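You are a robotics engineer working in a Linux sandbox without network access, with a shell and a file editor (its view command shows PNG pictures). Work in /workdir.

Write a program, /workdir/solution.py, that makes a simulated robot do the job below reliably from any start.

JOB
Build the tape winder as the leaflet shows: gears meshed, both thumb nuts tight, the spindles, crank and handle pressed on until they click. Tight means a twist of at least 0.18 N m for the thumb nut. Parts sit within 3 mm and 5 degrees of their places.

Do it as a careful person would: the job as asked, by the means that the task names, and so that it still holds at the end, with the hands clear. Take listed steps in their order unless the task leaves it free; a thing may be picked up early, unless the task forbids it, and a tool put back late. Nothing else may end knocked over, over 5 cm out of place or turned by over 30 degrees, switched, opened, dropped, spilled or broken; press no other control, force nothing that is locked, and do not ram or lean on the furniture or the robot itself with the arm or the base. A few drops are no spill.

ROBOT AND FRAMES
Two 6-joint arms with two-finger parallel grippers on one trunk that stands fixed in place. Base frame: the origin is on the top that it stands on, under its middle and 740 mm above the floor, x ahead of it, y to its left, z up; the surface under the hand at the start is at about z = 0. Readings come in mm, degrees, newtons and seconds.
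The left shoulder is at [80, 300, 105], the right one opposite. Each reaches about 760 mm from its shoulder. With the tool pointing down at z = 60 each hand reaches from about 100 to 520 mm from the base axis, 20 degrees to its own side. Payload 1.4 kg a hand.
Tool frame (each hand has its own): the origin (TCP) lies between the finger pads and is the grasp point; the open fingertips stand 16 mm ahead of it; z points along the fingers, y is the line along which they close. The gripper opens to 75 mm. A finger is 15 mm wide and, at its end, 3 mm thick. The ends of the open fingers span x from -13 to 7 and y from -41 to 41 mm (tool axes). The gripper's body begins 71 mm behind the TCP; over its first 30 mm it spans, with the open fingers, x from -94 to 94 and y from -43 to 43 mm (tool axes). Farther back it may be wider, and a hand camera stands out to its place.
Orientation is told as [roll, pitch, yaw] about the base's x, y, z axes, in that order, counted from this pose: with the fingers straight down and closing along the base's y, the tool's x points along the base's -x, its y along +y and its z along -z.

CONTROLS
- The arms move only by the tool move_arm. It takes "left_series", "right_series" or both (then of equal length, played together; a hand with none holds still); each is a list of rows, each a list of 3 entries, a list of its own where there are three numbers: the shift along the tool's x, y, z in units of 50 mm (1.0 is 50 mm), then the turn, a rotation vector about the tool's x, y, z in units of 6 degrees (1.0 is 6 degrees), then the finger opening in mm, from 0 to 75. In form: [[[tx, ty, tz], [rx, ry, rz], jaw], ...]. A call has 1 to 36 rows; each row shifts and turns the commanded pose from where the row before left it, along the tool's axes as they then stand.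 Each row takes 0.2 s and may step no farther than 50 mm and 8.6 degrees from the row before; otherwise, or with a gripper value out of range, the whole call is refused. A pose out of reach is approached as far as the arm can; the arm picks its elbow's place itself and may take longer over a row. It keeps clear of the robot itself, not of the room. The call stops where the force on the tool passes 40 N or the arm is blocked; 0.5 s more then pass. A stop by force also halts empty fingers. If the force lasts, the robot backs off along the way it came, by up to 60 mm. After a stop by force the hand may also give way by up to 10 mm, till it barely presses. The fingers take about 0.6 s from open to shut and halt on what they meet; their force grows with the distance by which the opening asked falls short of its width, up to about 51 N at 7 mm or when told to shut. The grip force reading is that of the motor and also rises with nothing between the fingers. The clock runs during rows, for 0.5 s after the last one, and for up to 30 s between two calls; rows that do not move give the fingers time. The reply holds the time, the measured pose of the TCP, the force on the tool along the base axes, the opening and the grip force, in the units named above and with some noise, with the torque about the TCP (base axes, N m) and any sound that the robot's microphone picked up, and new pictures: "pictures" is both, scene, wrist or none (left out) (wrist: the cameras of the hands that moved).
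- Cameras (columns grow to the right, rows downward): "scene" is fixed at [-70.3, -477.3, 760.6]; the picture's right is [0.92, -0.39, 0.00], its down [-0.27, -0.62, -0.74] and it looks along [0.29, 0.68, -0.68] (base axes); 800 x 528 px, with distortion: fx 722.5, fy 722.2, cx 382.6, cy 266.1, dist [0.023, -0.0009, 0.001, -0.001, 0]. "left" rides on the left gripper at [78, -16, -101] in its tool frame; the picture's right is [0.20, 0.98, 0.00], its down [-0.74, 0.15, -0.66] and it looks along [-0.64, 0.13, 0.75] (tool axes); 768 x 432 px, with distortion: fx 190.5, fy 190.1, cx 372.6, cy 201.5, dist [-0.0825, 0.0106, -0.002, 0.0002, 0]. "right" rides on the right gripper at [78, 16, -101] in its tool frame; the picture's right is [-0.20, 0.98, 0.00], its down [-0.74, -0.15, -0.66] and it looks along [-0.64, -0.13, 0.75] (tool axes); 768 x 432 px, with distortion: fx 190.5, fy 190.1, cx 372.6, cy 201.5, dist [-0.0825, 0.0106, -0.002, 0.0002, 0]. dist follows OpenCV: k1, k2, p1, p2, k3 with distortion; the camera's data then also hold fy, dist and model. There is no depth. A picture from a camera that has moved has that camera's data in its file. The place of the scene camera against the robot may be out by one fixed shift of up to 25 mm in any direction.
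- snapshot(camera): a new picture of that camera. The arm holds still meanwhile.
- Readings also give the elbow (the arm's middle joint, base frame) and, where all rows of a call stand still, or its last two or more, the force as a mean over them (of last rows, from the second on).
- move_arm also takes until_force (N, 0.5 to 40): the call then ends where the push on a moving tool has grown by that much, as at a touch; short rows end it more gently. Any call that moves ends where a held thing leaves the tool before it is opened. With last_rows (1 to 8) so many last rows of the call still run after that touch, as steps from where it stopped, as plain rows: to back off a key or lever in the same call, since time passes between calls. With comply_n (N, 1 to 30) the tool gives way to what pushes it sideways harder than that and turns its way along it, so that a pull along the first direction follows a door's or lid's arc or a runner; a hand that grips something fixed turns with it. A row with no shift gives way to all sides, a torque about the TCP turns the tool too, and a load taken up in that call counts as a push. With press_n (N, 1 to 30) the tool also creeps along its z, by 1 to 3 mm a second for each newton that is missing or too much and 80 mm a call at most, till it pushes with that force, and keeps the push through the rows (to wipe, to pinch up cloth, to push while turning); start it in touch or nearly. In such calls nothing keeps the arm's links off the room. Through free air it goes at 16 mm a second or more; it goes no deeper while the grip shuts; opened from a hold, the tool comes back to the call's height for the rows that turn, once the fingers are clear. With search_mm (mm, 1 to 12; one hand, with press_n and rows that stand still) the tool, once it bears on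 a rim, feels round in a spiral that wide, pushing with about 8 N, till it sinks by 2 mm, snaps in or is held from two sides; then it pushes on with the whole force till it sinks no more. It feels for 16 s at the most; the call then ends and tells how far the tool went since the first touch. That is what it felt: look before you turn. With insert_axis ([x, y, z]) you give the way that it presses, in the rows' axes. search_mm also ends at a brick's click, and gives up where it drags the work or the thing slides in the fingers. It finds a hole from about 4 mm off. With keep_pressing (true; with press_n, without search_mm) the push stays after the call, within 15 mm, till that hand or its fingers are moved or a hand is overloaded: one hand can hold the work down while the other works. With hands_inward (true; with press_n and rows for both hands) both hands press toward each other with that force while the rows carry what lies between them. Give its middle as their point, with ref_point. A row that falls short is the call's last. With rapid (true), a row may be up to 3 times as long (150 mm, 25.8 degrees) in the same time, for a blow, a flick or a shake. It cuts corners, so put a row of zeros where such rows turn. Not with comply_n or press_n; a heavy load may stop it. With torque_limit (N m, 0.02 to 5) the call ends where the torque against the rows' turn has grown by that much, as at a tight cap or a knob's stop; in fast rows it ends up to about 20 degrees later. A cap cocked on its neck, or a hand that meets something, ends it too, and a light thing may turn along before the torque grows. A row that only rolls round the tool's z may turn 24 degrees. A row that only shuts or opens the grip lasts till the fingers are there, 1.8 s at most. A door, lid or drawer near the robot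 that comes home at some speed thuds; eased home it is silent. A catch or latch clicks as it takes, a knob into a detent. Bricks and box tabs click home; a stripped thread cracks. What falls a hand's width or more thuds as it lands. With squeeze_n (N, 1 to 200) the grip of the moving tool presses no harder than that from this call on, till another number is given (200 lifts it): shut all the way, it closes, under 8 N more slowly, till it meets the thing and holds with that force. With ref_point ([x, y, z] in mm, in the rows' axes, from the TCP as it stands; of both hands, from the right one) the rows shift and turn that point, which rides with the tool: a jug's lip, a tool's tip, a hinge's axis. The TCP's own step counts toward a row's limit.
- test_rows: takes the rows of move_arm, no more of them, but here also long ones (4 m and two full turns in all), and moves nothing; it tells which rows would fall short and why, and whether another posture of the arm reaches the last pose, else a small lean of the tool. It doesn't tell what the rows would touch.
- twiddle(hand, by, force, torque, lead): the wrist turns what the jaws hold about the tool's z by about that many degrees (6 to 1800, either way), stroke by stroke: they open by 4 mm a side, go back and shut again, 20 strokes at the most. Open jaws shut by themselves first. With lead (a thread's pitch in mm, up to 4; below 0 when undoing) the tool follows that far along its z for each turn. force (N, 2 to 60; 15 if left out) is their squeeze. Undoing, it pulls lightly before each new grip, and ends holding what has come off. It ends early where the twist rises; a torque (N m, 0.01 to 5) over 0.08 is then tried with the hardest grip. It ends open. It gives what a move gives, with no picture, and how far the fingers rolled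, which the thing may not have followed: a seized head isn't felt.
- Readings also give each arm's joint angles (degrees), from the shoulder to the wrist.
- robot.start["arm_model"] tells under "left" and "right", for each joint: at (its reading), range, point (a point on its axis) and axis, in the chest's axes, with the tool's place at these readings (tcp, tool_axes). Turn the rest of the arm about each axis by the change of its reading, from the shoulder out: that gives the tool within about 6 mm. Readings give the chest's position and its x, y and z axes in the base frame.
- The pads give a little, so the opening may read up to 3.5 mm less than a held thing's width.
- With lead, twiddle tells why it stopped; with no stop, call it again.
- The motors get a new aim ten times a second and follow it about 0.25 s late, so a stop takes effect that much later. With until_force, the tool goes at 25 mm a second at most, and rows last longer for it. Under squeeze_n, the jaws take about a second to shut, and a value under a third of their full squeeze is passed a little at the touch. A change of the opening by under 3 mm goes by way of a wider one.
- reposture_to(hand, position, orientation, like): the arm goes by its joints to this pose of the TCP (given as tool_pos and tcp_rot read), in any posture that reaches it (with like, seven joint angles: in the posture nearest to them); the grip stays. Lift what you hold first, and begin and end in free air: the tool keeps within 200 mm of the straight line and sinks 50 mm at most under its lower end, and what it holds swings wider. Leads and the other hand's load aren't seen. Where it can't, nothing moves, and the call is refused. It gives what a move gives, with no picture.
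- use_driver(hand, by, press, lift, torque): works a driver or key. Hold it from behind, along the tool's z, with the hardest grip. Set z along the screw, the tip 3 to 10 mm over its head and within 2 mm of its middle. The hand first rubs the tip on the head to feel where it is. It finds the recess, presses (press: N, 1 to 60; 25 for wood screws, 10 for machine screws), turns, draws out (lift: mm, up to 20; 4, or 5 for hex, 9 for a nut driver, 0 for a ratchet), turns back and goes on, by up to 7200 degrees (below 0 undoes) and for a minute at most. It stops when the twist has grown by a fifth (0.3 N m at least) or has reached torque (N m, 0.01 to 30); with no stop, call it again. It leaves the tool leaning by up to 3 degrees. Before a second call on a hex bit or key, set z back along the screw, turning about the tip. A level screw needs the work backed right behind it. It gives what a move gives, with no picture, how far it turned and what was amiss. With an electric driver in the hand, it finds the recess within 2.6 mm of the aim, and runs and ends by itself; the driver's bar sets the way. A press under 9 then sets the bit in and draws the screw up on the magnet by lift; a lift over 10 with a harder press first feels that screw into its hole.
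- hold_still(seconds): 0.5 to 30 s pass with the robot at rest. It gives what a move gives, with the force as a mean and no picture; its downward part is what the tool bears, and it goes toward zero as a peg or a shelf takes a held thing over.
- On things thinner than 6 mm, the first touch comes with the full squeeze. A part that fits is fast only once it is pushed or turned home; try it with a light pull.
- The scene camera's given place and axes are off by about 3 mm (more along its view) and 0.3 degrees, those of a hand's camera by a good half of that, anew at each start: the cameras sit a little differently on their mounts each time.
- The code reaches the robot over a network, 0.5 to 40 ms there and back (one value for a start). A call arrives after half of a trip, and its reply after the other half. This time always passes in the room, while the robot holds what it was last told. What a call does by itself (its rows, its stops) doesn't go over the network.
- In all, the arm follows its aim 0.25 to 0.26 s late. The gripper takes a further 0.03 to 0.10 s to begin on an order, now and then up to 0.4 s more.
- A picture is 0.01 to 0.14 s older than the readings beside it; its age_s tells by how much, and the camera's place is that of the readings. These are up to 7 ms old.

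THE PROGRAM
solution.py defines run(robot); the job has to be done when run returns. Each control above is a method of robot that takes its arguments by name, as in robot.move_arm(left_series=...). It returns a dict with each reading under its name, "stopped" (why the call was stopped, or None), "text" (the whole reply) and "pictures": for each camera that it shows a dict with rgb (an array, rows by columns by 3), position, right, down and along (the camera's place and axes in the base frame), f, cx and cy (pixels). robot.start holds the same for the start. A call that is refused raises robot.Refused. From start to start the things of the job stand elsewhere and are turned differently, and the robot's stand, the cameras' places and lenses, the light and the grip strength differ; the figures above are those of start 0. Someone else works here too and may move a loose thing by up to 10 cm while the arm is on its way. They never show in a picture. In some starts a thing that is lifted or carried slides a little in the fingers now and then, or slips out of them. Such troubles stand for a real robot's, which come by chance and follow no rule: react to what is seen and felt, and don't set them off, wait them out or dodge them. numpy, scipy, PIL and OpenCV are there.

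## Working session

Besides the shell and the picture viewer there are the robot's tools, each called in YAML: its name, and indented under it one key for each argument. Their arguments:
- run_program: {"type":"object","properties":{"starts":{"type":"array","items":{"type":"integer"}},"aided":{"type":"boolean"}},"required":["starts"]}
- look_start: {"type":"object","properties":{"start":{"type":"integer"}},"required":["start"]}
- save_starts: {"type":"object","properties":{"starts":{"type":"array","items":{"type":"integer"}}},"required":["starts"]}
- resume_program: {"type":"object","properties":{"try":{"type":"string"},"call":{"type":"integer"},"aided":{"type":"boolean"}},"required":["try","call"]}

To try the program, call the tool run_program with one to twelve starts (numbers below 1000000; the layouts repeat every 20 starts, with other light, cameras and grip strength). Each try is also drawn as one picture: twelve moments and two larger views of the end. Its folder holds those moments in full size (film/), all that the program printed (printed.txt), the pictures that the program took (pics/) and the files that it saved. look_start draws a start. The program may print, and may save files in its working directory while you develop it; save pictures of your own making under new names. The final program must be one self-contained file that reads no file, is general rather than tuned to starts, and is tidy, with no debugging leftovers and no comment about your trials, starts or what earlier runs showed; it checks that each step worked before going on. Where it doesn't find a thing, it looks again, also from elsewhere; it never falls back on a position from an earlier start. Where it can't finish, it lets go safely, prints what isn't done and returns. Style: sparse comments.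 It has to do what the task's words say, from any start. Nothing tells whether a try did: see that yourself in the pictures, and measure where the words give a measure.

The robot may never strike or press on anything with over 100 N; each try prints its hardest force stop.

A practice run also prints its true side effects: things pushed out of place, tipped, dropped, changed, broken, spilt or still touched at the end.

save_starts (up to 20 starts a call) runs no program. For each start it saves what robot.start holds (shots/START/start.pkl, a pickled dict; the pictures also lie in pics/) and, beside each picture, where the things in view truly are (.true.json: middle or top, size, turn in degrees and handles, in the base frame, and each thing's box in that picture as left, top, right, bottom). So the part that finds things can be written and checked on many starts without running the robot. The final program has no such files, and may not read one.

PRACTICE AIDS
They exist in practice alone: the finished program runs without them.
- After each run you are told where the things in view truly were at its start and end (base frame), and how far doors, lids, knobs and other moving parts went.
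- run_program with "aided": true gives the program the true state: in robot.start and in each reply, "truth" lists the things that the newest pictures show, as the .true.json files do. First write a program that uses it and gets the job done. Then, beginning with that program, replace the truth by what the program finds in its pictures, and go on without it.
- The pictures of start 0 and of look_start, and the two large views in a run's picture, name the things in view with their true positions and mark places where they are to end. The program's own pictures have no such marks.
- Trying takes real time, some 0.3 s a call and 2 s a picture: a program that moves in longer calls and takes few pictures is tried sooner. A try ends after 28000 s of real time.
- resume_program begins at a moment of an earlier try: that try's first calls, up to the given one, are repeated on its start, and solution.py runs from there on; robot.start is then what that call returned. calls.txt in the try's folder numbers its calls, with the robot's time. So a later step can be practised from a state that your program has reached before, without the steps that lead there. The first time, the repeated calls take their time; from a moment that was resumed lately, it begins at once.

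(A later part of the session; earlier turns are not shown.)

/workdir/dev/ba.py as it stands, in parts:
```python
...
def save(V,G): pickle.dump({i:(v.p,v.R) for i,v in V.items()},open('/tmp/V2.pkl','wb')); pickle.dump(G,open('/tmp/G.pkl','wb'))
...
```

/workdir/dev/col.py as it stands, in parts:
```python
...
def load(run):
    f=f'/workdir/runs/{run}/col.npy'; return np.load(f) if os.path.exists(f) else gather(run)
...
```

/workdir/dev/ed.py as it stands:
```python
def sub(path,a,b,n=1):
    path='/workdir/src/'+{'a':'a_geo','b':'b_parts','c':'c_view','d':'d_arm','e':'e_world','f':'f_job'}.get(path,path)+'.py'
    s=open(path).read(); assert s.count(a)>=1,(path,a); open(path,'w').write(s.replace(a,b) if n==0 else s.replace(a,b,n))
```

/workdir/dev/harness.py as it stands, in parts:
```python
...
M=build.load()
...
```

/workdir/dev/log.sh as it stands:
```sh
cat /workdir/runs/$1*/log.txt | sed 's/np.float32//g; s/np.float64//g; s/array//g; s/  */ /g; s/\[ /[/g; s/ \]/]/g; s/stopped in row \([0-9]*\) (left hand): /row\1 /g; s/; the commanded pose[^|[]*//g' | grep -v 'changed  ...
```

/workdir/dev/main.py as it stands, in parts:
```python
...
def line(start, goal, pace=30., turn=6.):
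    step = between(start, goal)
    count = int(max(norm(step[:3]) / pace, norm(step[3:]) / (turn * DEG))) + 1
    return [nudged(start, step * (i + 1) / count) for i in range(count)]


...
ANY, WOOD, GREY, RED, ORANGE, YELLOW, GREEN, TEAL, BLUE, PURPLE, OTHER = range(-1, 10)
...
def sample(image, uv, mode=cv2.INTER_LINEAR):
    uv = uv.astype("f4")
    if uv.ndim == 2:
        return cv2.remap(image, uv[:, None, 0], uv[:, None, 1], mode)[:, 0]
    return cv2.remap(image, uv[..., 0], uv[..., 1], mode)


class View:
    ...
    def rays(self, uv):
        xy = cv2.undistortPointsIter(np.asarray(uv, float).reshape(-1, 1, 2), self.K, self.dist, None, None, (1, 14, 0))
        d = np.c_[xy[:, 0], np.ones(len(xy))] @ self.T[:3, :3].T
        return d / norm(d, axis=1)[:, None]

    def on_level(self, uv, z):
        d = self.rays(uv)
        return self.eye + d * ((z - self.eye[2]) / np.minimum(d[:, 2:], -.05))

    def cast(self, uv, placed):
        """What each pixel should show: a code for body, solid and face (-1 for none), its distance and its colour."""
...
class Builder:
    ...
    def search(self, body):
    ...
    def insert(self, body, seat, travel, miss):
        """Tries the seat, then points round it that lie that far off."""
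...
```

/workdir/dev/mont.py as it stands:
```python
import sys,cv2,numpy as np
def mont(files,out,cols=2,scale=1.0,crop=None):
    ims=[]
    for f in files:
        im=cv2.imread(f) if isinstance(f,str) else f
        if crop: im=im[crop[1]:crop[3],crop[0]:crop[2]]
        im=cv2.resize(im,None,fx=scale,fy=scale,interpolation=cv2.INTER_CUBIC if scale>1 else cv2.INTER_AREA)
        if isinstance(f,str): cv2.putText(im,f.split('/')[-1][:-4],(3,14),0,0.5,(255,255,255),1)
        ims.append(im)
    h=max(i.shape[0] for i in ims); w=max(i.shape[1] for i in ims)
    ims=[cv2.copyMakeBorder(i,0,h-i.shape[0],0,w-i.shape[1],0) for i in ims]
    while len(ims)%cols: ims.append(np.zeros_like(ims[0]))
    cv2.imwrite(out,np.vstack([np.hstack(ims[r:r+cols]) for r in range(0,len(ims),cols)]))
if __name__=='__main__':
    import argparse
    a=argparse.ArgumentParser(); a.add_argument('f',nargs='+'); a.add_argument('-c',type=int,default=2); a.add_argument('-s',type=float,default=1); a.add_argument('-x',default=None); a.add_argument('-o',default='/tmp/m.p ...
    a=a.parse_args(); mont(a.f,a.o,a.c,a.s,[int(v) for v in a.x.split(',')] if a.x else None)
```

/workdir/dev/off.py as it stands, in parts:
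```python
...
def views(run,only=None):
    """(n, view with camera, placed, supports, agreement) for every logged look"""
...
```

```bash
cd /workdir; cat > dev/stat.py <<'E'
import sys,glob,re,os
pats=sys.argv[1:]
rows={}
for p in pats:
  for d in sorted(glob.glob(f'/workdir/runs/{p}*')):
    if not os.path.exists(d+'/log.txt'): continue
    cur=None
    for l in open(d+'/log.txt'):
        l=re.sub(r' +',' ',l).replace('[ ','[').replace(' ]',']').strip()
        if l.startswith('grip '):
            m=re.match(r'grip ([a-z ]+) (\S+) (\S+) (\S+)',l); k=m.group(1)
            if cur is None or cur['k']!=k or cur.get('done'): cur=dict(k=k,run=d.split('/')[-1],ev=[]); rows.setdefault(k,[]).append(cur)
            cur['ev'].append(f'L{float(m.group(4)):.0f}')
        elif cur is None: continue
        elif l.startswith('over'): cur['ev'].append('o')
        elif l.startswith('in ['):
            v=[float(x) for x in re.search(r'\[(.*?)\]',l).group(1).split()]; cur['ev'].append(f'({v[0]:.1f},{v[1]:.1f},{v[2]:.1f}{"*" if "snap" in l else ""})')
        elif l.startswith('in hand'): cur['ev'].append('h'+l.split()[-2][:4])
        elif l.startswith('TROUBLE'): cur['ev'].append('T:'+l.split(cur['k'])[-1].strip()[-14:].replace(' ','_'))
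        elif l.startswith('left at'): cur['ev'].append('S'+'/'.join(x[:4] for x in l.split()[-2:]))
        elif l.startswith('== placed'): cur['done']=1
only=os.environ.get('K')
for k,rs in rows.items():
    if only and not any(o in k for o in only.split(',')): continue
    print('##',k)
    for r in rs:
        s=' '.join(r['ev'])
        if os.environ.get('BAD') and s.count(' o ')<=1 and 'T:' not in s: continue
        print(r['run'][:3],r['run'][9:],s[:int(os.environ.get('W',230))])
E
mv dev/stat.py dev/stats.py; python3 dev/stats.py 015 016; grep -h "^gone" runs/01[2-6]*/log.txt
```

```text
## pillar
015 42 L0 h0.86 o (-0.7,0.4,-2.3) S1.0/0.85
015 42 L12 h0.45 o (0.3,0.2,-3.1) S1.0/0.82
015 43 L0 h0.79 o (-2.1,1.3,0.7) S1.0/0.71
015 43 L16 h0.52 o (-0.8,-0.3,0.4) S0.98/0.9
016 44 L8 h0.58 o (-0.0,-0.4,0.6) S0.98/0.86
016 44 L16 h0.66 o (0.1,0.1,0.0) S0.98/0.93
016 45 L0 h0.93 o (-1.4,0.4,0.4) S1.0/0.8
016 45 L16 h0.65 o (-0.3,-0.9,0.0) S0.98/0.91
016 46 L0 h0.92 o (-0.1,0.2,0.3) S1.0/0.77
016 46 L16 h0.47 o (0.0,1.1,0.6) S0.97/0.69
016 47 L0 h0.83 o (-1.1,0.9,1.2) S1.0/0.83
016 47 L16 h0.72 o (-1.1,-0.0,0.4) S0.79/0.56
## deck
015 42 L0 h0.75 o (0.1,-0.2,0.1) S0.56/0.66
015 43 L0 h0.3 o (-0.5,0.3,6.3) (-1.2,0.7,4.4) S0.88/0.54
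016 44 L0 h0.65 o (0.6,0.5,0.1) S0.61/0.71
016 45 L0 h0.66 o (-0.1,0.7,0.1) S0.53/0.65
016 46 L0 h0.72 o (-1.2,-0.5,-0.5) S0.58/0.65
016 47 L0 h0.6 o (-0.5,0.3,3.6) (-0.6,0.6,3.6) S0.81/0.66
## washer
015 42 L0 h0.61 o (-0.4,-0.3,3.0) S0.96/0.58
015 43 L0 h0.39 o (-1.2,0.6,14.7) (-1.4,1.0,4.3) S0.99/0.69
016 44 L0 h0.69 o (-1.2,-0.5,18.1) (-0.6,1.2,8.2) S0.97/0.6
016 44 L8 h0.72 o (0.3,-1.4,16.7) (0.0,-1.5,16.7) T:does_not_go_on h0.54 o (0.3,-0.5,5.5) S0.94/0.76
016 45 L4 h0.56 o (-0.1,0.6,7.1) S0.98/0.62
016 45 L8 h0.89 o (-0.6,-0.4,6.7) S0.86/0.59
016 46 L4 h0.63 o (0.3,0.1,5.6) S0.91/0.39
016 46 L4 h0.33 o (0.3,0.2,5.5) S0.82/0.5
016 47 L0 h0.87 o (-1.4,1.1,7.2) S0.9/0.76
016 47 L8 h0.68 o (-1.0,0.2,8.4) (-1.2,0.4,8.5) S0.85/0.49
## thumb nut
015 42 L0 h0.9 o (0.3,-0.2,-0.8) S0.92/0.78
015 43 L0 h0.9 o (-2.4,1.5,8.3) (-0.4,-0.2,-1.1) S0.92/0.85
016 44 L0 h0.66 o (-0.1,0.9,5.7) (-0.4,1.0,5.7) T:does_not_go_on h0.78 o (-0.3,-0.4,-0.3) S0.89/0.7
016 44 L0 h0.55 o (-0.6,-0.4,-0.3) S0.85/0.65
016 45 L0 h0.71 o (-1.3,-0.4,5.5) (-1.4,-0.7,5.5) T:does_not_go_on h0.83 o (-0.6,-0.1,4.9) (-0.7,-0.8,-1.3) S0.92/0.77
016 45 L0 h0.67 o (-1.1,-0.6,-0.9) S0.9/0.75
016 46 L0 h0.59 o (0.1,-0.7,-0.5) S0.8/0.66
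016 46 L0 h0.57 o (-0.0,-0.2,6.8) (-0.1,-0.0,6.7) T:does_not_go_on h0.84 o (-1.3,0.2,-0.4) S0.89/0.82
016 47 L0 h0.63 o (-0.9,0.5,5.9) (-1.1,-0.7,-0.5) S0.77/0.79
016 47 L0 h0.67 o (-0.5,0.9,6.5) (-1.7,-0.3,-0.3) S0.89/0.74
## bearing
016 44 L0 h0.44 o (-0.5,-0.4,0.9) S1.0/0.62
016 44 L0 h0.48 o (0.1,0.1,1.3) (0.1,-0.3,1.4) S1.0/0.7
016 44 L0 h0.43 o (1.1,0.2,0.6) S1.0/0.65
016 45 L0 h0.37 o (0.4,0.6,0.2) S1.0/0.63
016 45 L0 h0.36 o (0.2,1.6,6.3) (0.7,2.0,6.3) T:does_not_go_on h0.45 o (-0.1,-0.4,-0.3) S1.0/0.51
016 45 L0 h0.35 o (0.2,-0.3,-0.9) S1.0/0.66
016 46 L0 h0.47 o (-1.4,-0.5,0.1) S1.0/0.49
016 46 L0 h0.42 o (0.2,0.7,1.2) (0.3,0.2,1.2) S0.99/0.52
016 46 L0 h0.36 o (0.3,-0.0,0.1) S1.0/0.48
016 47 L0 h0.48 o (0.5,0.1,-0.0) S1.0/0.6
016 47 L0 h0.59 o (-0.4,-0.6,1.2) (-1.1,-0.6,1.5) S1.0/0.66
016 47 L0 h0.44 o (-0.3,-0.1,-0.1) S0.99/0.69
## spindle gear
016 44 L0 h0.94 o (-0.8,-0.3,0.8) S0.89/0.77
016 45 L0 h0.96 o (-1.0,0.4,0.6) S0.93/0.85
016 46 L0 h0.8 o (-0.2,1.1,0.4) S0.91/0.65
016 47 L0 h0.74 o (-3.4,1.5,2.1) (-5.5,2.8,1.5) S0.46/None
## crank gear
016 44 L0 h0.92 o (-0.9,-0.6,5.8) (-0.4,-0.3,0.3) S0.99/0.89
016 45 L0 h0.95 o (-0.3,-0.0,-0.1) S0.98/0.9
016 46 L0 h0.89 o (0.1,-0.4,-0.1) S0.99/0.86
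016 47 L0 h0.94 o (-0.7,0.0,0.1) S0.97/0.93
## double gear
016 44 L0 h0.91 o (-5.2,3.7,6.7) (-5.5,3.6,6.6) (-6.9,4.1,6.5) T:does_not_go_on h0.92 o (0.1,0.5,0.7) S0.95/0.83
016 45 L0 h0.94 o (-1.3,-5.3,6.1) (-0.9,-5.2,6.1) (-1.2,-5.0,7.0) T:does_not_go_on h0.9 o (1.3,1.4,0.5) S0.95/0.91
016 46 L0 h0.89 o (0.8,0.3,0.1) S0.96/0.81
016 47 L0 h0.9 o (-0.7,-0.3,0.1) S0.96/0.79
## idler spindle
016 44 L20 h0.29 o (-3.3,-1.0,6.5) (-1.5,-1.1,6.4) T:does_not_go_on h0.31 o (0.2,0.2,0.4*) S0.97/0.85
016 45 L16 h0.2 o (0.1,-1.0,6.6) (-0.2,-1.3,6.8) T:does_not_go_on h0.33 o (-0.6,0.1,6.5) (-1.3,0.4,6.3) o (-2.8,-0.1,6.6) (-4.2,0.9,6.8) o (0.8,-1.6,6.5) (0.6,-2.5,6.5) o (1.6,0.2,6.7) (0.5,2.2,0.9*) S0.95/0.74
016 46 L20 h0.29 o (-0.0,-0.0,6.5) (-0.0,0.3,1.6*) S0.99/0.41
016 47 L16 h0.27 o (-0.9,-0.7,1.6*) S0.99/0.55
## drive spindle
016 44 L12 h0.46 o (0.0,0.0,0.2*) S0.96/0.79
016 45 L12 h0.36 o (-1.6,0.4,0.6*) S0.98/0.72
016 46 L12 h0.38 o (1.1,-1.0,0.1*) S0.94/0.71
016 47 L12 h0.36 o (-0.1,-0.2,0.1) (-2.4,1.4,0.3) (-5.0,2.4,0.2) (-7.7,3.6,0.3) (-11.3,4.7,0.5) S0.57/0.16
## crank
016 44 L0 h0.8 o (-0.6,0.5,-1.2*) S0.95/0.78
016 45 L0 h0.69 o (-0.4,0.6,-0.0*) S0.93/0.8
016 46 L0 h0.63 o (0.1,0.8,-1.6*) S0.95/0.72
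016 47 L0 h0.71 o (-1.2,0.2,0.6*) S0.92/0.79
## handle
016 44 L28 h0.85 o (0.1,-4.8,8.9) (1.7,-7.6,-0.1) (5.2,-11.9,-0.3) (12.7,-20.8,-0.4) (22.1,-30.4,-0.6) S0.17/None T:it_fell_off L0 T:t_where_it_was L0 T:t_where_it_was L0 h0.37 o (-2.0,3.4,-8.8) (-4.8,0.4,-14.1) (-7.6,-1.1,-16.3) (-10.3,
016 45 L24 h0.74 o (0.5,-3.8,8.9) (-1.8,-3.4,6.1) (1.0,-7.2,-0.5) (3.5,-11.6,-0.8) (9.9,-20.9,-1.1) S0.36/None
016 46 L24 h0.62 o (-0.1,-1.1,0.0*) S0.89/0.29
016 47 L24 h0.74 o (0.3,-2.5,0.7*) S0.86/0.3
gone idler spindle 15 0.35
gone thumb nut 9 0.13
gone spindle gear 2 0.0
gone idler spindle 15 0.31
gone washer 12 0.33
gone handle 17 0.19
gone deck 1 0.0
gone deck 1 0.0
gone pillar 13 0.3
gone bearing 8 0.18
gone thumb nut 10 0.28
gone spindle gear 2 0.28
gone thumb nut 9 0.17
```

```bash
cd /workdir; sh dev/log.sh 016_start45 200 | awk '/grip idler/{p=1} /== placed drive/{p=0} p' | grep -v "align\|^found" | head -70; ls runs/016_start45/ov | tr '\n' ' '; cat dev/ovs.py dev/show.py
```

```text
grip idler spindle 11.76 -54.87 16.0 [54.86 46.62 60.42 56.95 89.99 -0.01]
 above [0.19 -0.1 0.01] 0.84 0.69
 at grip [-0.88 0.2 -4.55]
 at grip [-0.38 0.05 -2.27]
 at grip [-0.17 -0.82 1.06]
 held 0.31 14.6 50.9 [2.24 -0.2 19.7] was [2.07 -0.46 19.77]
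 pic347 nu [-0.29 -0.13 0.32] idler15:1.0/0.2
 relocate idler spindle [(0.19), (0.19), (0.1), (0.09), (0.07), (0.07), (0.11), (0.04), (0.05), (0.07)]
 in hand 14.6 [2.12 -0.15 19.23] [7.39 -14.83 53.95] 0.2 0.96
 over [-1.02 -1. 8.86 -0.02 -0.21 0.03] [0. 0.]
 press 6 True [-1.3, 0.6, 0.0] [1.1 0. -2.3] [2.04 -0.26 2.93]
 in [0.07 -0.98 6.57 -0.02 -0.21 0.03]
 press 8 True [-0.6, 0.6, 0.9] [-0.3 -0.3 0.2] [-0.3 -0.3 0.2]
 in [-0.23 -1.27 6.77 -0.02 -0.21 -0.07]
TROUBLE idler spindle it does not go on
 pic356 nu [0.05 -0.42 0.32] crank3:0.3/0.0
 in hand 14.6 [2.27 -0.11 19.38] [6.5 -13.11 54.03] 0.33 0.94
 over [-0.16 0.1 8.78 0.45 0.06 0.31] [-0. 0.]
 press 6 True [-2.3, 0.8, -0.2] [-0.5 0. -2.2] [0.43 -0.28 3.05]
 in [-0.61 0.11 6.54 0.37 -0.12 0.26]
 press 8 True [-1.1, 1.0, 1.0] [-0.6 0.3 -0.3] [-0.6 0.3 -0.3]
 in [-1.3 0.4 6.31 0.39 0.19 0.24]
 over [-1.53 -0.48 8.5 -0.04 -0.04 0.15] [-1.6 -0.05]
 press 6 True [-2.5, 1.2, -1.6] [-1.2 0.4 -2.] [-0.26 0.12 3.24]
 in [-2.83 -0.07 6.58 -0.02 0.27 0.13]
 press 8 True [-2.0, 0.1, 0.0] [-1.3 0.9 0.1] [-1.3 0.9 0.1]
 in [-4.23 0.86 6.77 0.13 0.62 0.03]
 over [1.08 -2.5 9.83 -0.35 0.31 -0.18] [0.05 -1.6]
 press 6 True [-0.1, -0.3, 0.7] [-0.3 0.9 -3.3] [0.61 0.63 1.98]
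 in [0.78 -1.61 6.53 -0.39 0.22 -0.01]
 press 8 True [0.9, 0.6, 0.1] [-0.2 -1. 0.] [-0.2 -1. 0.]
 in [0.64 -2.54 6.49 -0.33 0.09 -0.23]
 over [1.46 -0.49 6.43 0.17 -0.03 0.07] [1.6 0.05]
 press 6 True [0.2, -0.4, -1.2] [0.1 0.8 0.3] [1.08 0.51 5.57]
 in [1.56 0.21 6.72 0.03 -0.07 0.15]
 press 8 True [-2.5, -0.8, -0.9] [-0.9 1.8 -6.] [-0.9 1.8 -6.]
 in [0.52 2.18 0.88 0.44 0.37 0.09] snap
 pic379 nu [0.14 -1.07 -0.32] spind2:0.9/0.3 crank3:0.1/0.0 washe12:0.2/0.0
 left at [0.04 0.06 1.07 -0.13 -0.05 0.09] 0.95 0.74
== placed idler spindle call 379 t=1000.8 real=1301
grip drive spindle 14.24 -60.46 12.0 [60.45 43.85 65.1 59.04 89.99 -0.01]
 above [0.49 0.29 0.02] 1.0 0.63
 at grip [-0.11 2.04 -6.2]
 at grip [0.42 -0.4 0.44]
 held 0.41 14.8 51.2 [1.25 -0.22 18.02] was [1.02 -0.14 18.07]
yaw 8.34
 pic386 nu [-0.11 0.3 0.31] spind2:0.4/0.0
 in hand 14.8 [1.27 -0.22 17.98] [6.79 -11.38 59.93] 0.36 0.9
 over [-0.54 0.06 8.21 0.09 -0.22 -0.09] [0. 0.]
 press 6 True [-1.8, 0.2, 0.0] [-1. 0.2 -7.7] [-0.09 -0.22 -2.3]
 in [-1.55 0.42 0.55 0.19 -0.19 0.01] snap
 pic392 nu [-0.41 0.05 0.06] washe11:0.3/0.0
 left at [-0.23 -0.1 -0.76 0.1 0.05 0.01] 0.98 0.72
001.jpg 002.jpg 003.jpg 004.jpg 005.jpg 006.jpg 007.jpg 012.jpg 014.jpg 021.jpg 022.jpg 031.jpg 033.jpg 042.jpg 050.jpg 051.jpg 055.jpg 057.jpg 061.jpg 062.jpg 067.jpg 069.jpg 077.jpg 078.jpg 084.jpg 086.jpg 091.jpg 092.jpg 095.jpg 097.jpg 110.jpg 118.jpg 119.jpg 127.jpg 129.jpg 134.jpg 135.jpg 142.jpg 144.jpg 149.jpg 150.jpg 155.jpg 157.jpg 162.jpg 163.jpg 167.jpg 169.jpg 175.jpg 176.jpg 183.jpg 185.jpg 189.jpg 190.jpg 194.jpg 196.jpg 201.jpg 207.jpg 208.jpg 210.jpg 231.jpg 252.jpg 256.jpg 267.jpg 271.jpg 273.jpg 280.jpg 281.jpg 283.jpg 305.jpg 326.jpg 330.jpg 339.jpg 345.jpg 347.jpg 356.jpg 379.jpg 380.jpg 384.jpg 386.jpg 392.jpg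 393.jpg 401.jpg 403.jpg 407.jpg 408.jpg 412.jpg 414.jpg 426.jpg import sys; sys.path.insert(0,'/workdir/dev')
from off import *
from main import *
def crop(v,pl,box=(290,100,470,260),z=3.5,use=FINE,only=None):
    x0,y0,x1,y1=box; g=(v.rgb[y0:y1,x0:x1,::-1]/255.)**.7*255
    im=cv2.resize(np.ascontiguousarray(g.astype('u1')),None,fx=z,fy=z,interpolation=cv2.INTER_CUBIC)
    for o in pl:
        if only and o.kind not in only: continue
        e=v.edges(o,pl,use,1.2)
        if e is None: continue
        u=v.project(at(pl[o],e[0])); ok=(np.abs(((e[1]-u)*e[2]).sum(1))<.7)&(e[3]>.2)
        for p,k in zip((u-[x0,y0]+.5)*z-.5,ok): cv2.circle(im,tuple(p.round().astype(int)),1,(255,255,0) if k else (255,0,255),-1)
    cv2.putText(im,f'{v.run[-3:]}:{v.n}',(4,16),0,.55,(0,255,255),1); return im
if __name__=='__main__':
    import argparse; P=argparse.ArgumentParser(); P.add_argument('what',nargs='+'); P.add_argument('-b',default='290,100,470,260'); P.add_argument('-z',type=float,default=2.5); P.add_argument('-c',type=int,default=3); A=P.parse_args(); ims=[]
    for wh in A.what:
        run,ns=wh.split(':'); ns=[int(n) for n in ns.split(',')]
        for v,pl,su,ag in views(run,ns): ims.append(crop(v,pl,tuple(map(int,A.b.split(','))),A.z))
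    mont(ims,'/tmp/m.png',A.c)
import cv2,numpy as np
def overlay(M,W,v,crop=(0,0,768,270),k=2):
    x0,y0,x1,y1=crop
    o=cv2.resize(v.rgb[y0:y1,x0:x1,::-1],None,fx=k,fy=k,interpolation=cv2.INTER_CUBIC).copy()
    f=lambda u:tuple(int(a) for a in np.round(((u-[x0,y0]+.5)*k-.5)*16))
    placed=W.arrange(v); placed[W.fingers]=v.tool@W.fingers.T
    for b,e in getattr(v,'found',{}).items():
        if e is None or b not in placed: continue
        for u,w,wt in zip(e[1],v.project(M.at(placed[b],e[0])),e[3]):
            if wt>0: cv2.line(o,f(u),f(w),(0,0,255),1,cv2.LINE_AA,4)
            cv2.circle(o,f(w),10,(255,255,0) if wt>0 else (255,0,255),-1,cv2.LINE_AA,4)
    return o
```

```bash
cd /workdir; python3 dev/ovs.py 016_start45:339,345,347,356,379,386 -b 330,140,430,240 -z 4.5 -c 3; cat dev/off.py
```

```text
import sys; sys.path.insert(0,'/workdir/dev')
from harness import *
import harness
from mont import mont
class Fake:
    def __init__(s,start): s.start=start; s.Refused=Exception
def at_ck(run,ck,n=None,C={}):
    if run not in C: C[run]=calls(run)
    st=pickle.load(open(f'/workdir/runs/{run}/ck/{ck:03d}.pkl','rb'))
    b=M.Builder(Fake(st['start'])); restore(b,st)
    v=None
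    if n: b.arm.take(C[run][n][2]); v=b.world.view(); v.placed=b.world.arrange(v)
    return b,v
M.dbg_view=lambda *a:None
def views(run,only=None):
    """(n, view with camera, placed, supports, agreement) for every logged look"""
    C=calls(run); f=open(f'/workdir/runs/{run}/views.pkl','rb'); B=[M.Body(k,i) for i,k in enumerate(M.KIT+[None])]
    while True:
        try: n,T,q,width,pl,su,ag=pickle.load(f)
        except EOFError: return
        if only and n not in only: continue
        r=C[n][2]; p=r['pictures']['left']
        turn=M.Rotation.from_euler('xyz',r['left_tcp_rot'],degrees=True).as_matrix()
        mount=M.inv(M.pose(r['left_tool_pos'],turn@M.DOWN))@M.World.given_camera(r)
        v=M.View(p,q,width,mount); v.T=T; v.n=n; v.run=run
        yield v,{B[i]:X for i,X in pl.items()},{B[i]:x for i,x in su.items()},{B[i]:x for i,x in ag.items()}
```

View /tmp/m.png

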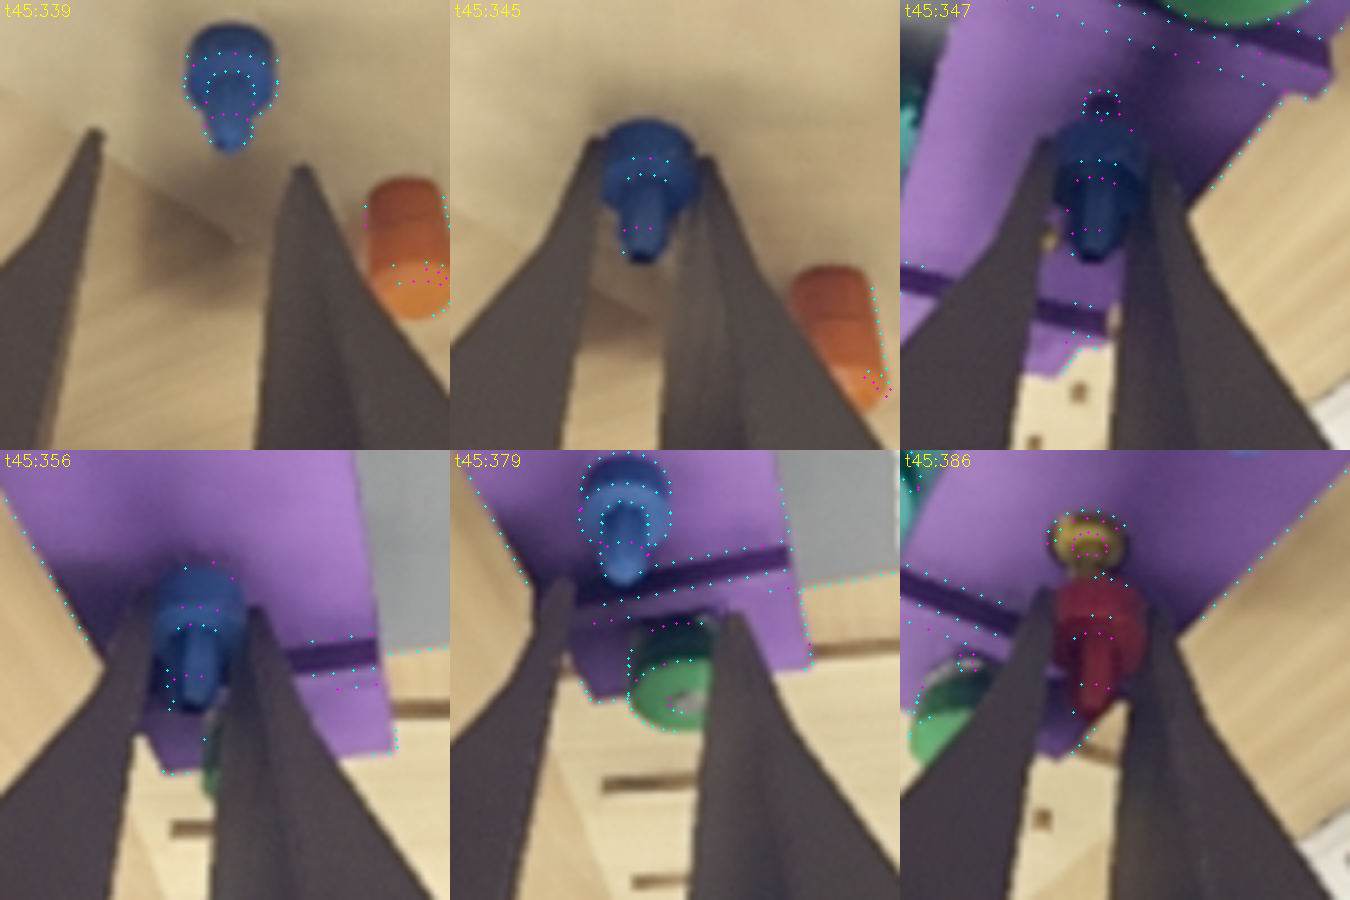

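```bash
cd /workdir; python3 - <<'E'
import glob,re
for d in sorted(glob.glob('runs/01[56]*')):
    seq=[]
    for l in open(d+'/log.txt'):
        if l.startswith('grip'): k=l.split()[1]
        if 'at grip' in l: seq.append(float(re.search(r'\[(.*?)\]',l).group(1).split()[2]))
        elif seq and not l.strip().startswith('['):
            if len(seq)>2: print(d[-2:],k,seq)
            seq=[]
E
python3 - <<'E'
import sys,pickle,glob; sys.path.insert(0,'/workdir/dev')
from off import *
import numpy as np
# supports of loose parts vs. column / distance
rows=[]
for d in sorted(glob.glob('/workdir/runs/01[56]*')):
    f=open(d+'/views.pkl','rb')
    while True:
        try: n,T,q,width,pl,su,ag=pickle.load(f)
        except EOFError: break
        for i,s in su.items():
            if s is None or i==0 or i not in pl: continue
            p=M.at(pl[i],M.KIT[i].middle); Q=M.at(M.inv(T),p)
            base=M.at(M.inv(pl[0]),p) if 0 in pl else None
            mounted=base is not None and abs(base[0])<85 and abs(base[1])<105
            rows.append((d[-2:],n,i,s,np.linalg.norm(Q),Q[0]/Q[2],Q[1]/Q[2],mounted))
for r in rows:
    if r[3]<.45 and not r[7] and r[4]<330: print(r[0],r[1],M.KIT[r[2]].name,*np.round(r[3:7],2))
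E
```

```text
42 pillar [-1.13, -0.29, 4.4, -4.47, -4.36, -2.53, 0.28]
42 pillar [-3.87, -1.36, 1.82, -1.98, -1.98, 2.31, 3.05]
42 thumb [-2.54, -0.93, 1.45]
43 pillar [-4.01, -2.01, -0.99, -0.3]
43 pillar [3.41, -7.63, -7.43, -3.85, -2.65, 1.12]
43 thumb [-2.47, -1.27, -0.37]
44 bearing [-2.85, -3.0, -2.06, -0.86]
44 spindle [-1.78, 0.23, 1.46]
44 thumb [-5.24, -3.94, -1.53, -0.13]
44 thumb [-2.16, -0.9, -0.8]
44 idler [-5.32, -3.12, -1.73, -0.43]
44 handle [-4.12, -3.86, -0.68]
45 bearing [-0.83, 2.88, 2.14, 0.57, -0.59]
45 spindle [-2.97, -1.96, 1.19]
45 pillar [-1.62, 0.93, 1.03, 0.33]
45 pillar [-3.79, -0.92, -0.42]
45 idler [-4.55, -2.27, 1.06]
46 thumb [-2.56, -1.42, 0.37]
46 thumb [-2.99, -1.49, 0.21]
46 idler [-2.92, -2.96, -1.34, -0.84]
46 crank [-3.11, -0.93, -0.14]
47 spindle [-4.76, -4.56, -4.46, -4.36, -3.86, -3.76, -3.47]
47 thumb [-2.37, -1.03, 0.62]
47 thumb [-5.2, -2.34, -2.32, -0.2]
42 7 idler spindle 0.35 167.83 -0.96 -1.32
43 51 thumb nut 0.39 201.97 -0.07 0.19
43 55 thumb nut 0.37 196.99 -0.09 0.23
43 128 idler spindle 0.44 271.71 -2.08 -1.3
45 33 bearing 0.36 315.26 -1.54 0.02
45 42 bearing 0.33 310.98 -1.55 0.05
45 50 bearing 0.36 319.15 -1.44 -0.0
45 69 pillar 0.44 267.74 -0.63 0.2
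45 91 pillar 0.19 305.65 -0.13 0.34
```

```bash
cd /workdir; grep -h "== placed deck\|== placed handle" runs/016_start4[567]/log.txt; cat > /tmp/a.py <<'E'
import sys; sys.path.insert(0,'/workdir/dev')
from off import *
from main import *
import re
pal=np.array([(120,170,200),(128,128,128),(0,0,255),(0,128,255),(0,255,255),(0,200,0),(200,200,0),(255,0,0),(255,0,200),(0,0,0)],'u1')
ims=[]
for wh in sys.argv[1:]:
    run,ns=wh.split(':'); ns=[int(n) for n in ns.split(',')]
    for v,pl,su,ag in views(run,ns):
        a=v.rgb[:270,170:600,::-1]; l=pal[v.labels][:270,170:600]//np.where(v.free[:270,170:600,None]>2,1,2).astype('u1')
        ims+= [cv2.resize(np.ascontiguousarray(x),None,fx=1.5,fy=1.5) for x in (a,l)]
mont(ims,'/tmp/m.png',2)
E
cp /tmp/a.py dev/lab.py; python3 dev/lab.py 016_start45:$(grep "== placed deck" runs/016_start45/log.txt | awk '{print $5}') 016_start46:$(grep "== placed deck" runs/016_start46/log.txt | awk '{print $5}'),336
```

```text
== placed deck call 162 t=435.2 real=473
== placed handle call 426 t=1148.0 real=1486
== placed deck call 119 t=345.1 real=380
== placed handle call 336 t=977.7 real=1289
== placed deck call 126 t=352.1 real=393
== placed handle call 346 t=955.0 real=1268
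```

View /tmp/m.png

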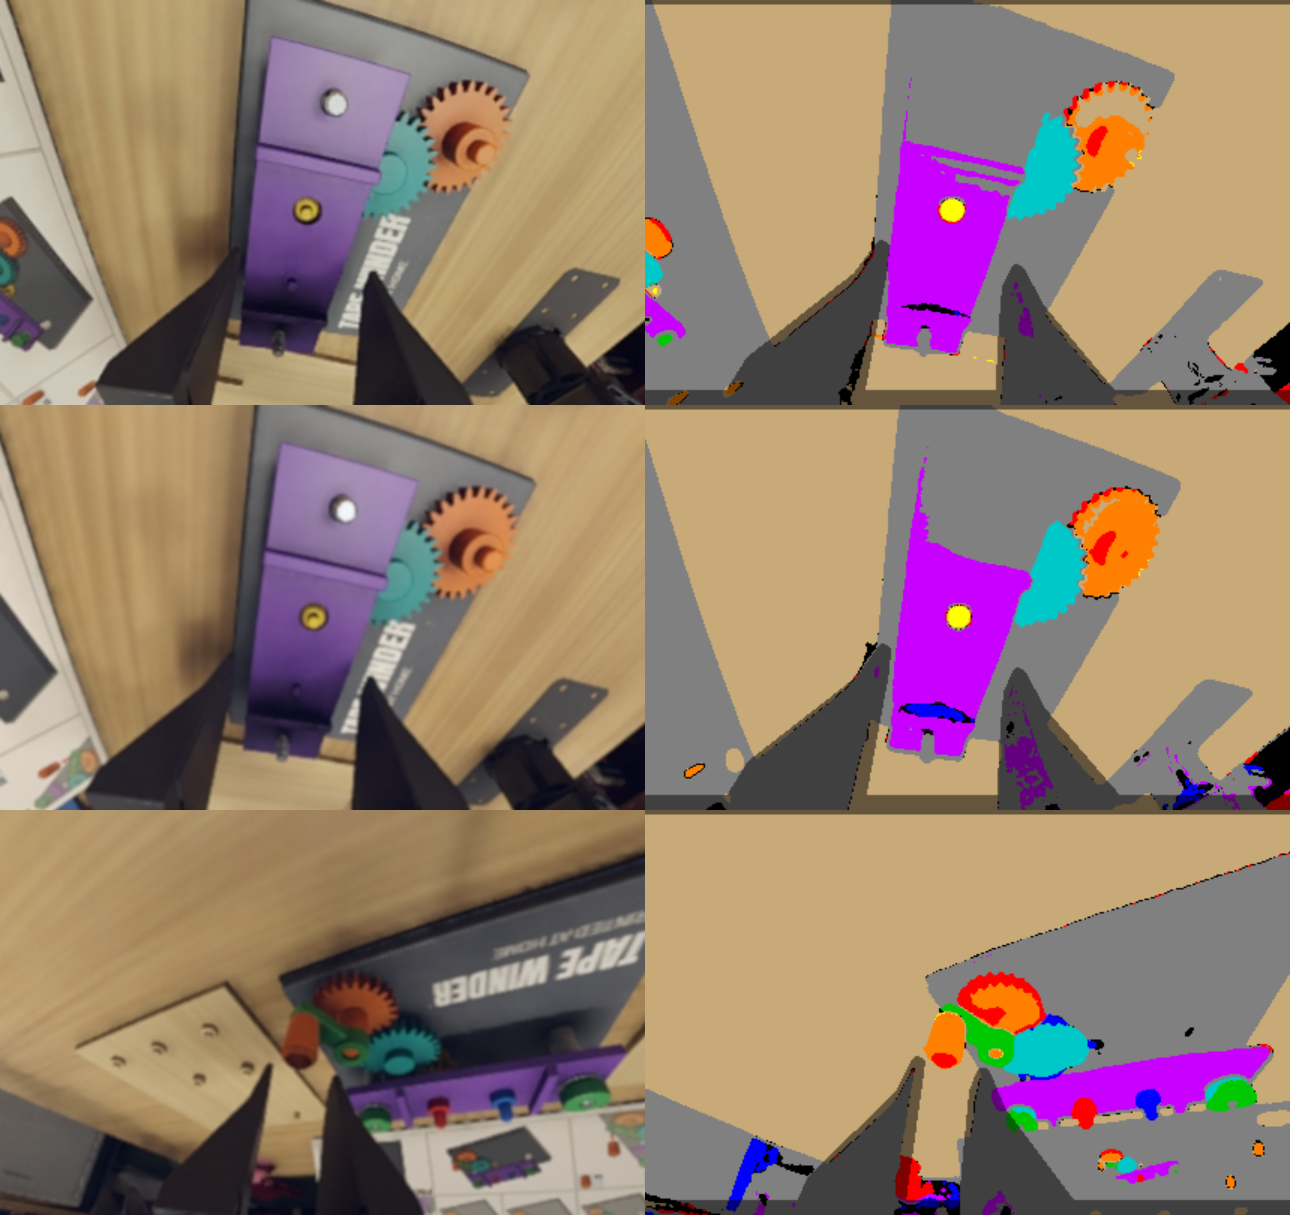

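```bash
cd /workdir; cat > dev/col2.py <<'E'
import sys,glob; sys.path.insert(0,'/workdir/dev')
from off import *
from main import *
from multiprocessing import Pool
def bal(rgb):
    x = rgb[:260:3, ::3].reshape(-1, 3) + 1.
    warm, cool = np.log(x[:, 0] / x[:, 1]), np.log(x[:, 2] / x[:, 1])
    woody = (x[:, 1] > 60) & (x[:, 0] < 254) & (warm > 0) & (warm < .45) & (cool < -.15) & (cool > -.8)
    usual = np.array([205., 172., 118.])
    gain = usual / np.median(x[woody], 0) if woody.sum() > 200 else 1.
    return cv2.cvtColor((cv2.GaussianBlur(rgb.astype("f4"), (0, 0), .7) * gain).astype("f4"), cv2.COLOR_RGB2HSV)
def one(run):
    out=[]; rng=np.random.default_rng(0)
    for v,pl,su,ag in views(run):
        hsv=bal(v.rgb); uv=np.c_[rng.uniform(60,700,9000),rng.uniform(2,260,9000)].round(); uv=uv[sample(v.free,uv)>4]
        cs=[v.cast(uv+d,pl) for d in ((0,0),(2,0),(-2,0),(0,2),(0,-2))]
        same=np.all([(c[0]//64==cs[0][0]//64)&(c[2]==cs[0][2]) for c in cs],0); code,depth,col=cs[0]
        good={b.index for b in pl if ag.get(b,0)>.45 and (su.get(b) or 0)>.3}
        P=v.on_level(uv,0); d=v.rays(uv)
        table=(code<0)&(d[:,2]<-.4)&(P[:,0]>190)&(P[:,0]<400)&(P[:,1]>-100)&(P[:,1]<520)
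        ok=same&((np.isin(code//64,list(good))&(code>=0)&(col>=0))|table)
        k=np.flatnonzero(ok); k=k[(code[k]>=64)|(rng.random(len(k))<.1)]
        out.append(np.c_[col[k],code[k]//64,hsv[uv[k,1].astype(int),uv[k,0].astype(int)],v.labels[uv[k,1].astype(int),uv[k,0].astype(int)],np.full(len(k),int(run.split('start')[1]))])
    return np.vstack(out)
if __name__=='__main__':
    runs=[d.split('/')[-1] for p in sys.argv[1:] for d in sorted(glob.glob(f'/workdir/runs/{p}*')) if os.path.exists(d+'/views.pkl')]
    with Pool(4) as p: A=np.vstack(p.map(one,runs))
    np.save('/tmp/col.npy',A); print(A.shape)
E
nproc; time python3 dev/col2.py 013 014 015 016 2>&1 | tail -3
python3 - <<'E'
import numpy as np, cv2
A=np.load('/tmp/col.npy'); names='WOOD GREY RED ORANGE YELLOW GREEN TEAL BLUE PURPLE OTHER'.split()
for c in range(9):
    m=A[:,0]==c; print(names[c],m.sum(),{names[k]:round(float(np.mean(A[m,5]==k)),3) for k in range(10) if np.mean(A[m,5]==k)>.003})
pal=np.array([(120,170,200),(128,128,128),(0,0,255),(0,128,255),(0,255,255),(0,200,0),(200,200,0),(255,0,0),(255,0,200)],'u1')
ims=[]
for lo,hi in ((0,50),(50,110),(110,400)):
    im=np.zeros((400,1440,3),'u1'); B=A[(A[:,4]>=lo)&(A[:,4]<hi)]; B=B[np.random.permutation(len(B))]
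    x=(((B[:,2]+40)%360)*4).astype(int); y=(399-np.clip(B[:,3],0,1)*399).astype(int); im[y,x]=pal[B[:,0].astype(int)]
    for h in range(0,360,20): cv2.putText(im,str(h),(int((h+40)%360*4),12),0,.4,(255,255,255)); cv2.line(im,(int((h+40)%360*4),0),(int((h+40)%360*4),399),(60,60,60))
    for s in range(1,10): cv2.line(im,(0,399-40*s),(1440,399-40*s),(60,60,60))
    ims.append(im)
cv2.imwrite('/tmp/m.png',np.vstack(ims))
E
```

```text
2
(431101, 7)
WOOD 115245 {'WOOD': 0.961, 'GREY': 0.031}
GREY 68612 {'WOOD': 0.032, 'GREY': 0.962}
RED 3371 {'WOOD': 0.038, 'RED': 0.961}
ORANGE 42470 {'WOOD': 0.046, 'GREY': 0.021, 'RED': 0.108, 'ORANGE': 0.803, 'YELLOW': 0.006, 'PURPLE': 0.008, 'OTHER': 0.007}
YELLOW 7668 {'WOOD': 0.097, 'GREY': 0.038, 'YELLOW': 0.86}
GREEN 22543 {'WOOD': 0.018, 'GREY': 0.011, 'GREEN': 0.949, 'TEAL': 0.018}
TEAL 41445 {'WOOD': 0.014, 'GREY': 0.052, 'TEAL': 0.915, 'BLUE': 0.013}
BLUE 2106 {'WOOD': 0.022, 'GREY': 0.017, 'BLUE': 0.959}
PURPLE 127641 {'WOOD': 0.007, 'GREY': 0.129, 'BLUE': 0.008, 'PURPLE': 0.846, 'OTHER': 0.009}
real	0m59.852s
user	1m50.569s
sys	0m6.923s
```

View /tmp/m.png

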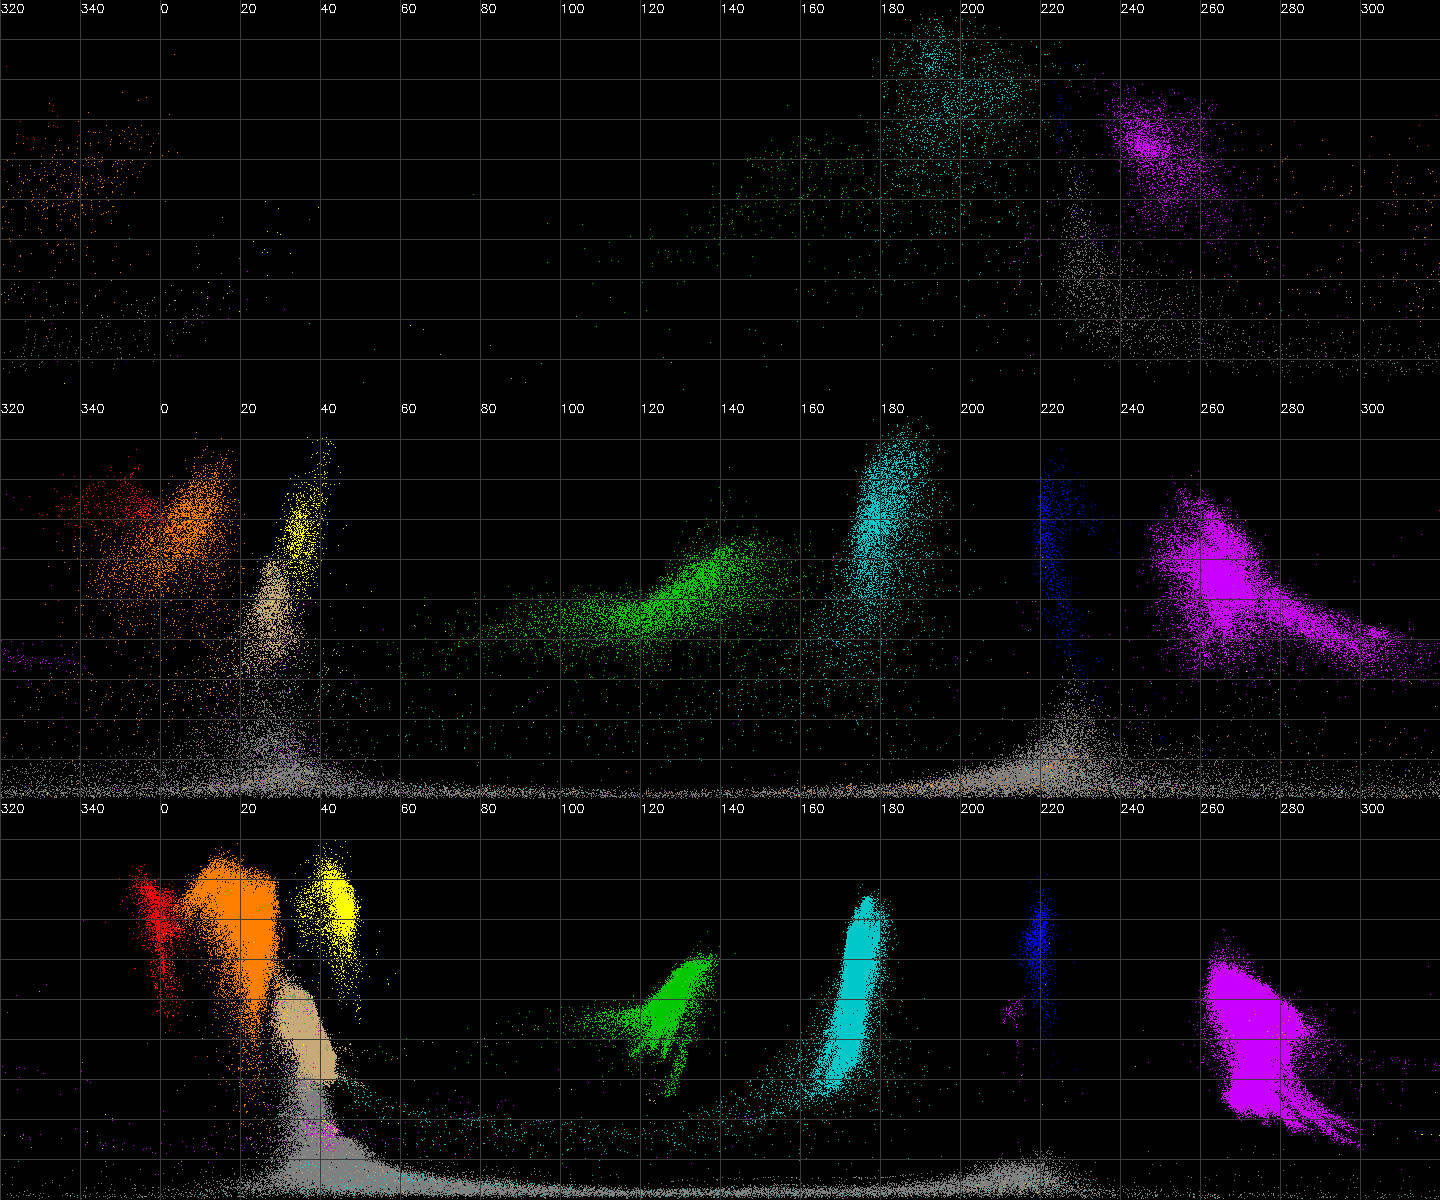

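```bash
cd /workdir; cp -r src /tmp/src_ctx5; cat > /tmp/e.py <<'E'
import sys; sys.path.insert(0,'/workdir/dev')
from ed import sub
sub('c','''def colour_map(rgb):''','''# Colour, its range of hue, and its least saturation and brightness: in ordinary light, then in a glare.
SHADES = [(RED, 320, 375, .3, 30), (ORANGE, 15, 24, .45, 30), (ORANGE, 8, 29, .56, 30), (YELLOW, 29, 62, .58, 30),
          (GREEN, 80, 155, .3, 30), (TEAL, 155, 203, .25, 30), (BLUE, 205, 240, .5, 30), (PURPLE, 243, 312, .3, 30),
          (ORANGE, 15, 27, .38, 135), (YELLOW, 42, 62, .48, 135), (GREEN, 100, 150, .2, 135), (TEAL, 155, 190, .18, 135),
          (PURPLE, 255, 310, .13, 135)]


def colour_map(rgb):''')
sub('c','''    for colour, lo, hi, least in ((RED, 320, 375, .3), (ORANGE, 15, 24, .45), (ORANGE, 8, 29, .56), (YELLOW, 29, 62, .58),
                                  (GREEN, 85, 155, .3), (TEAL, 155, 198, .25), (BLUE, 205, 245, .5), (PURPLE, 252, 305, .3)):
        labels[((h - lo) % 360 < hi - lo) & (s > least) & (v > 30)] = colour''','''    for colour, lo, hi, saturation, brightness in SHADES:
        labels[((h - lo) % 360 < hi - lo) & (s > saturation) & (v > brightness)] = colour''')
E
python3 /tmp/e.py; sed -i 's/(PURPLE, 243, 312, .3, 30)/(PURPLE, 250, 312, .3, 30)/' src/c_view.py; python3 dev/col2.py 013 014 015 016 2>&1 | tail -3
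python3 - <<'E'
import numpy as np, cv2
A=np.load('/tmp/col.npy'); names='WOOD GREY RED ORANGE YELLOW GREEN TEAL BLUE PURPLE OTHER'.split()
for c in range(9):
    m=A[:,0]==c; print(names[c],m.sum(),{names[k]:round(float(np.mean(A[m,5]==k)),4) for k in range(10) if np.mean(A[m,5]==k)>.0005})
E
cat dev/replay.py
```

```text
(431101, 7)
WOOD 115245 {'WOOD': 0.9608, 'GREY': 0.0311, 'RED': 0.0007, 'ORANGE': 0.0025, 'GREEN': 0.0011, 'PURPLE': 0.0008, 'OTHER': 0.0021}
GREY 68612 {'WOOD': 0.0318, 'GREY': 0.9616, 'RED': 0.0006, 'YELLOW': 0.0014, 'BLUE': 0.0012, 'PURPLE': 0.001, 'OTHER': 0.0015}
RED 3371 {'WOOD': 0.0377, 'GREY': 0.0012, 'RED': 0.9605}
ORANGE 42470 {'WOOD': 0.0132, 'GREY': 0.0207, 'RED': 0.1082, 'ORANGE': 0.8398, 'YELLOW': 0.0059, 'PURPLE': 0.0084, 'OTHER': 0.0032}
YELLOW 7668 {'WOOD': 0.0835, 'GREY': 0.0377, 'ORANGE': 0.0026, 'YELLOW': 0.8738, 'GREEN': 0.0005, 'PURPLE': 0.001, 'OTHER': 0.0008}
GREEN 22543 {'WOOD': 0.0174, 'GREY': 0.0083, 'ORANGE': 0.002, 'GREEN': 0.9531, 'TEAL': 0.0181}
TEAL 41445 {'WOOD': 0.0137, 'GREY': 0.0501, 'RED': 0.001, 'ORANGE': 0.001, 'GREEN': 0.0027, 'TEAL': 0.9188, 'BLUE': 0.0116, 'OTHER': 0.001}
BLUE 2106 {'WOOD': 0.0218, 'GREY': 0.0166, 'BLUE': 0.9587, 'OTHER': 0.0028}
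PURPLE 127641 {'WOOD': 0.0065, 'GREY': 0.0104, 'RED': 0.0013, 'BLUE': 0.0017, 'PURPLE': 0.9693, 'OTHER': 0.0103}
"""Feeds a recorded run to the present code, keeping in step at pictures and presses."""
import sys; sys.path.insert(0,'/workdir/dev')
from off import *
from main import *
class End(BaseException): pass
class Tape:
    Refused=RuntimeError
    def __init__(s,run,n=0): s.C=calls(run); s.start=pickle.load(open(f'/workdir/runs/{run}/start.pkl','rb')); s.n=n; s.last=s.start
    def move_arm(s,**kw):
        typ=lambda k:'pic' if k.get('pictures')=='wrist' else 'press' if 'until_force' in k else ''
        n=s.n+1
        if typ(kw)=='pic':
            while n in s.C and typ(s.C[n][1])!='pic': n+=1
        elif typ(kw)=='press':
            while n in s.C and typ(s.C[n][1])=='': n+=1
        if n not in s.C: raise End
        if typ(s.C[n][1])==typ(kw): s.n=n; s.last=s.C[n][2]
        return s.last
def builder(run,ck=None):
    t=Tape(run,ck or 0); b=Builder(t); M.dbg_mark=lambda x:print('==',x,t.n)
    if ck: restore(b,pickle.load(open(f'/workdir/runs/{run}/ck/{ck:03d}.pkl','rb'))); b.arm.take(t.C[ck][2])
    return b
if __name__=='__main__':
    b=builder(sys.argv[1]); steps=eval(sys.argv[2]) if len(sys.argv)>2 else range(17)
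    try:
        b.survey()
        for i in steps: b.mount(*STEPS[i])
    except End: pass
    w=b.world; print('cal',w.x[:6]/DEG,w.x[6],w.x[7:12]/DEG,'base',w.base.T[:3,3],heading(w.base.T)/DEG)
```

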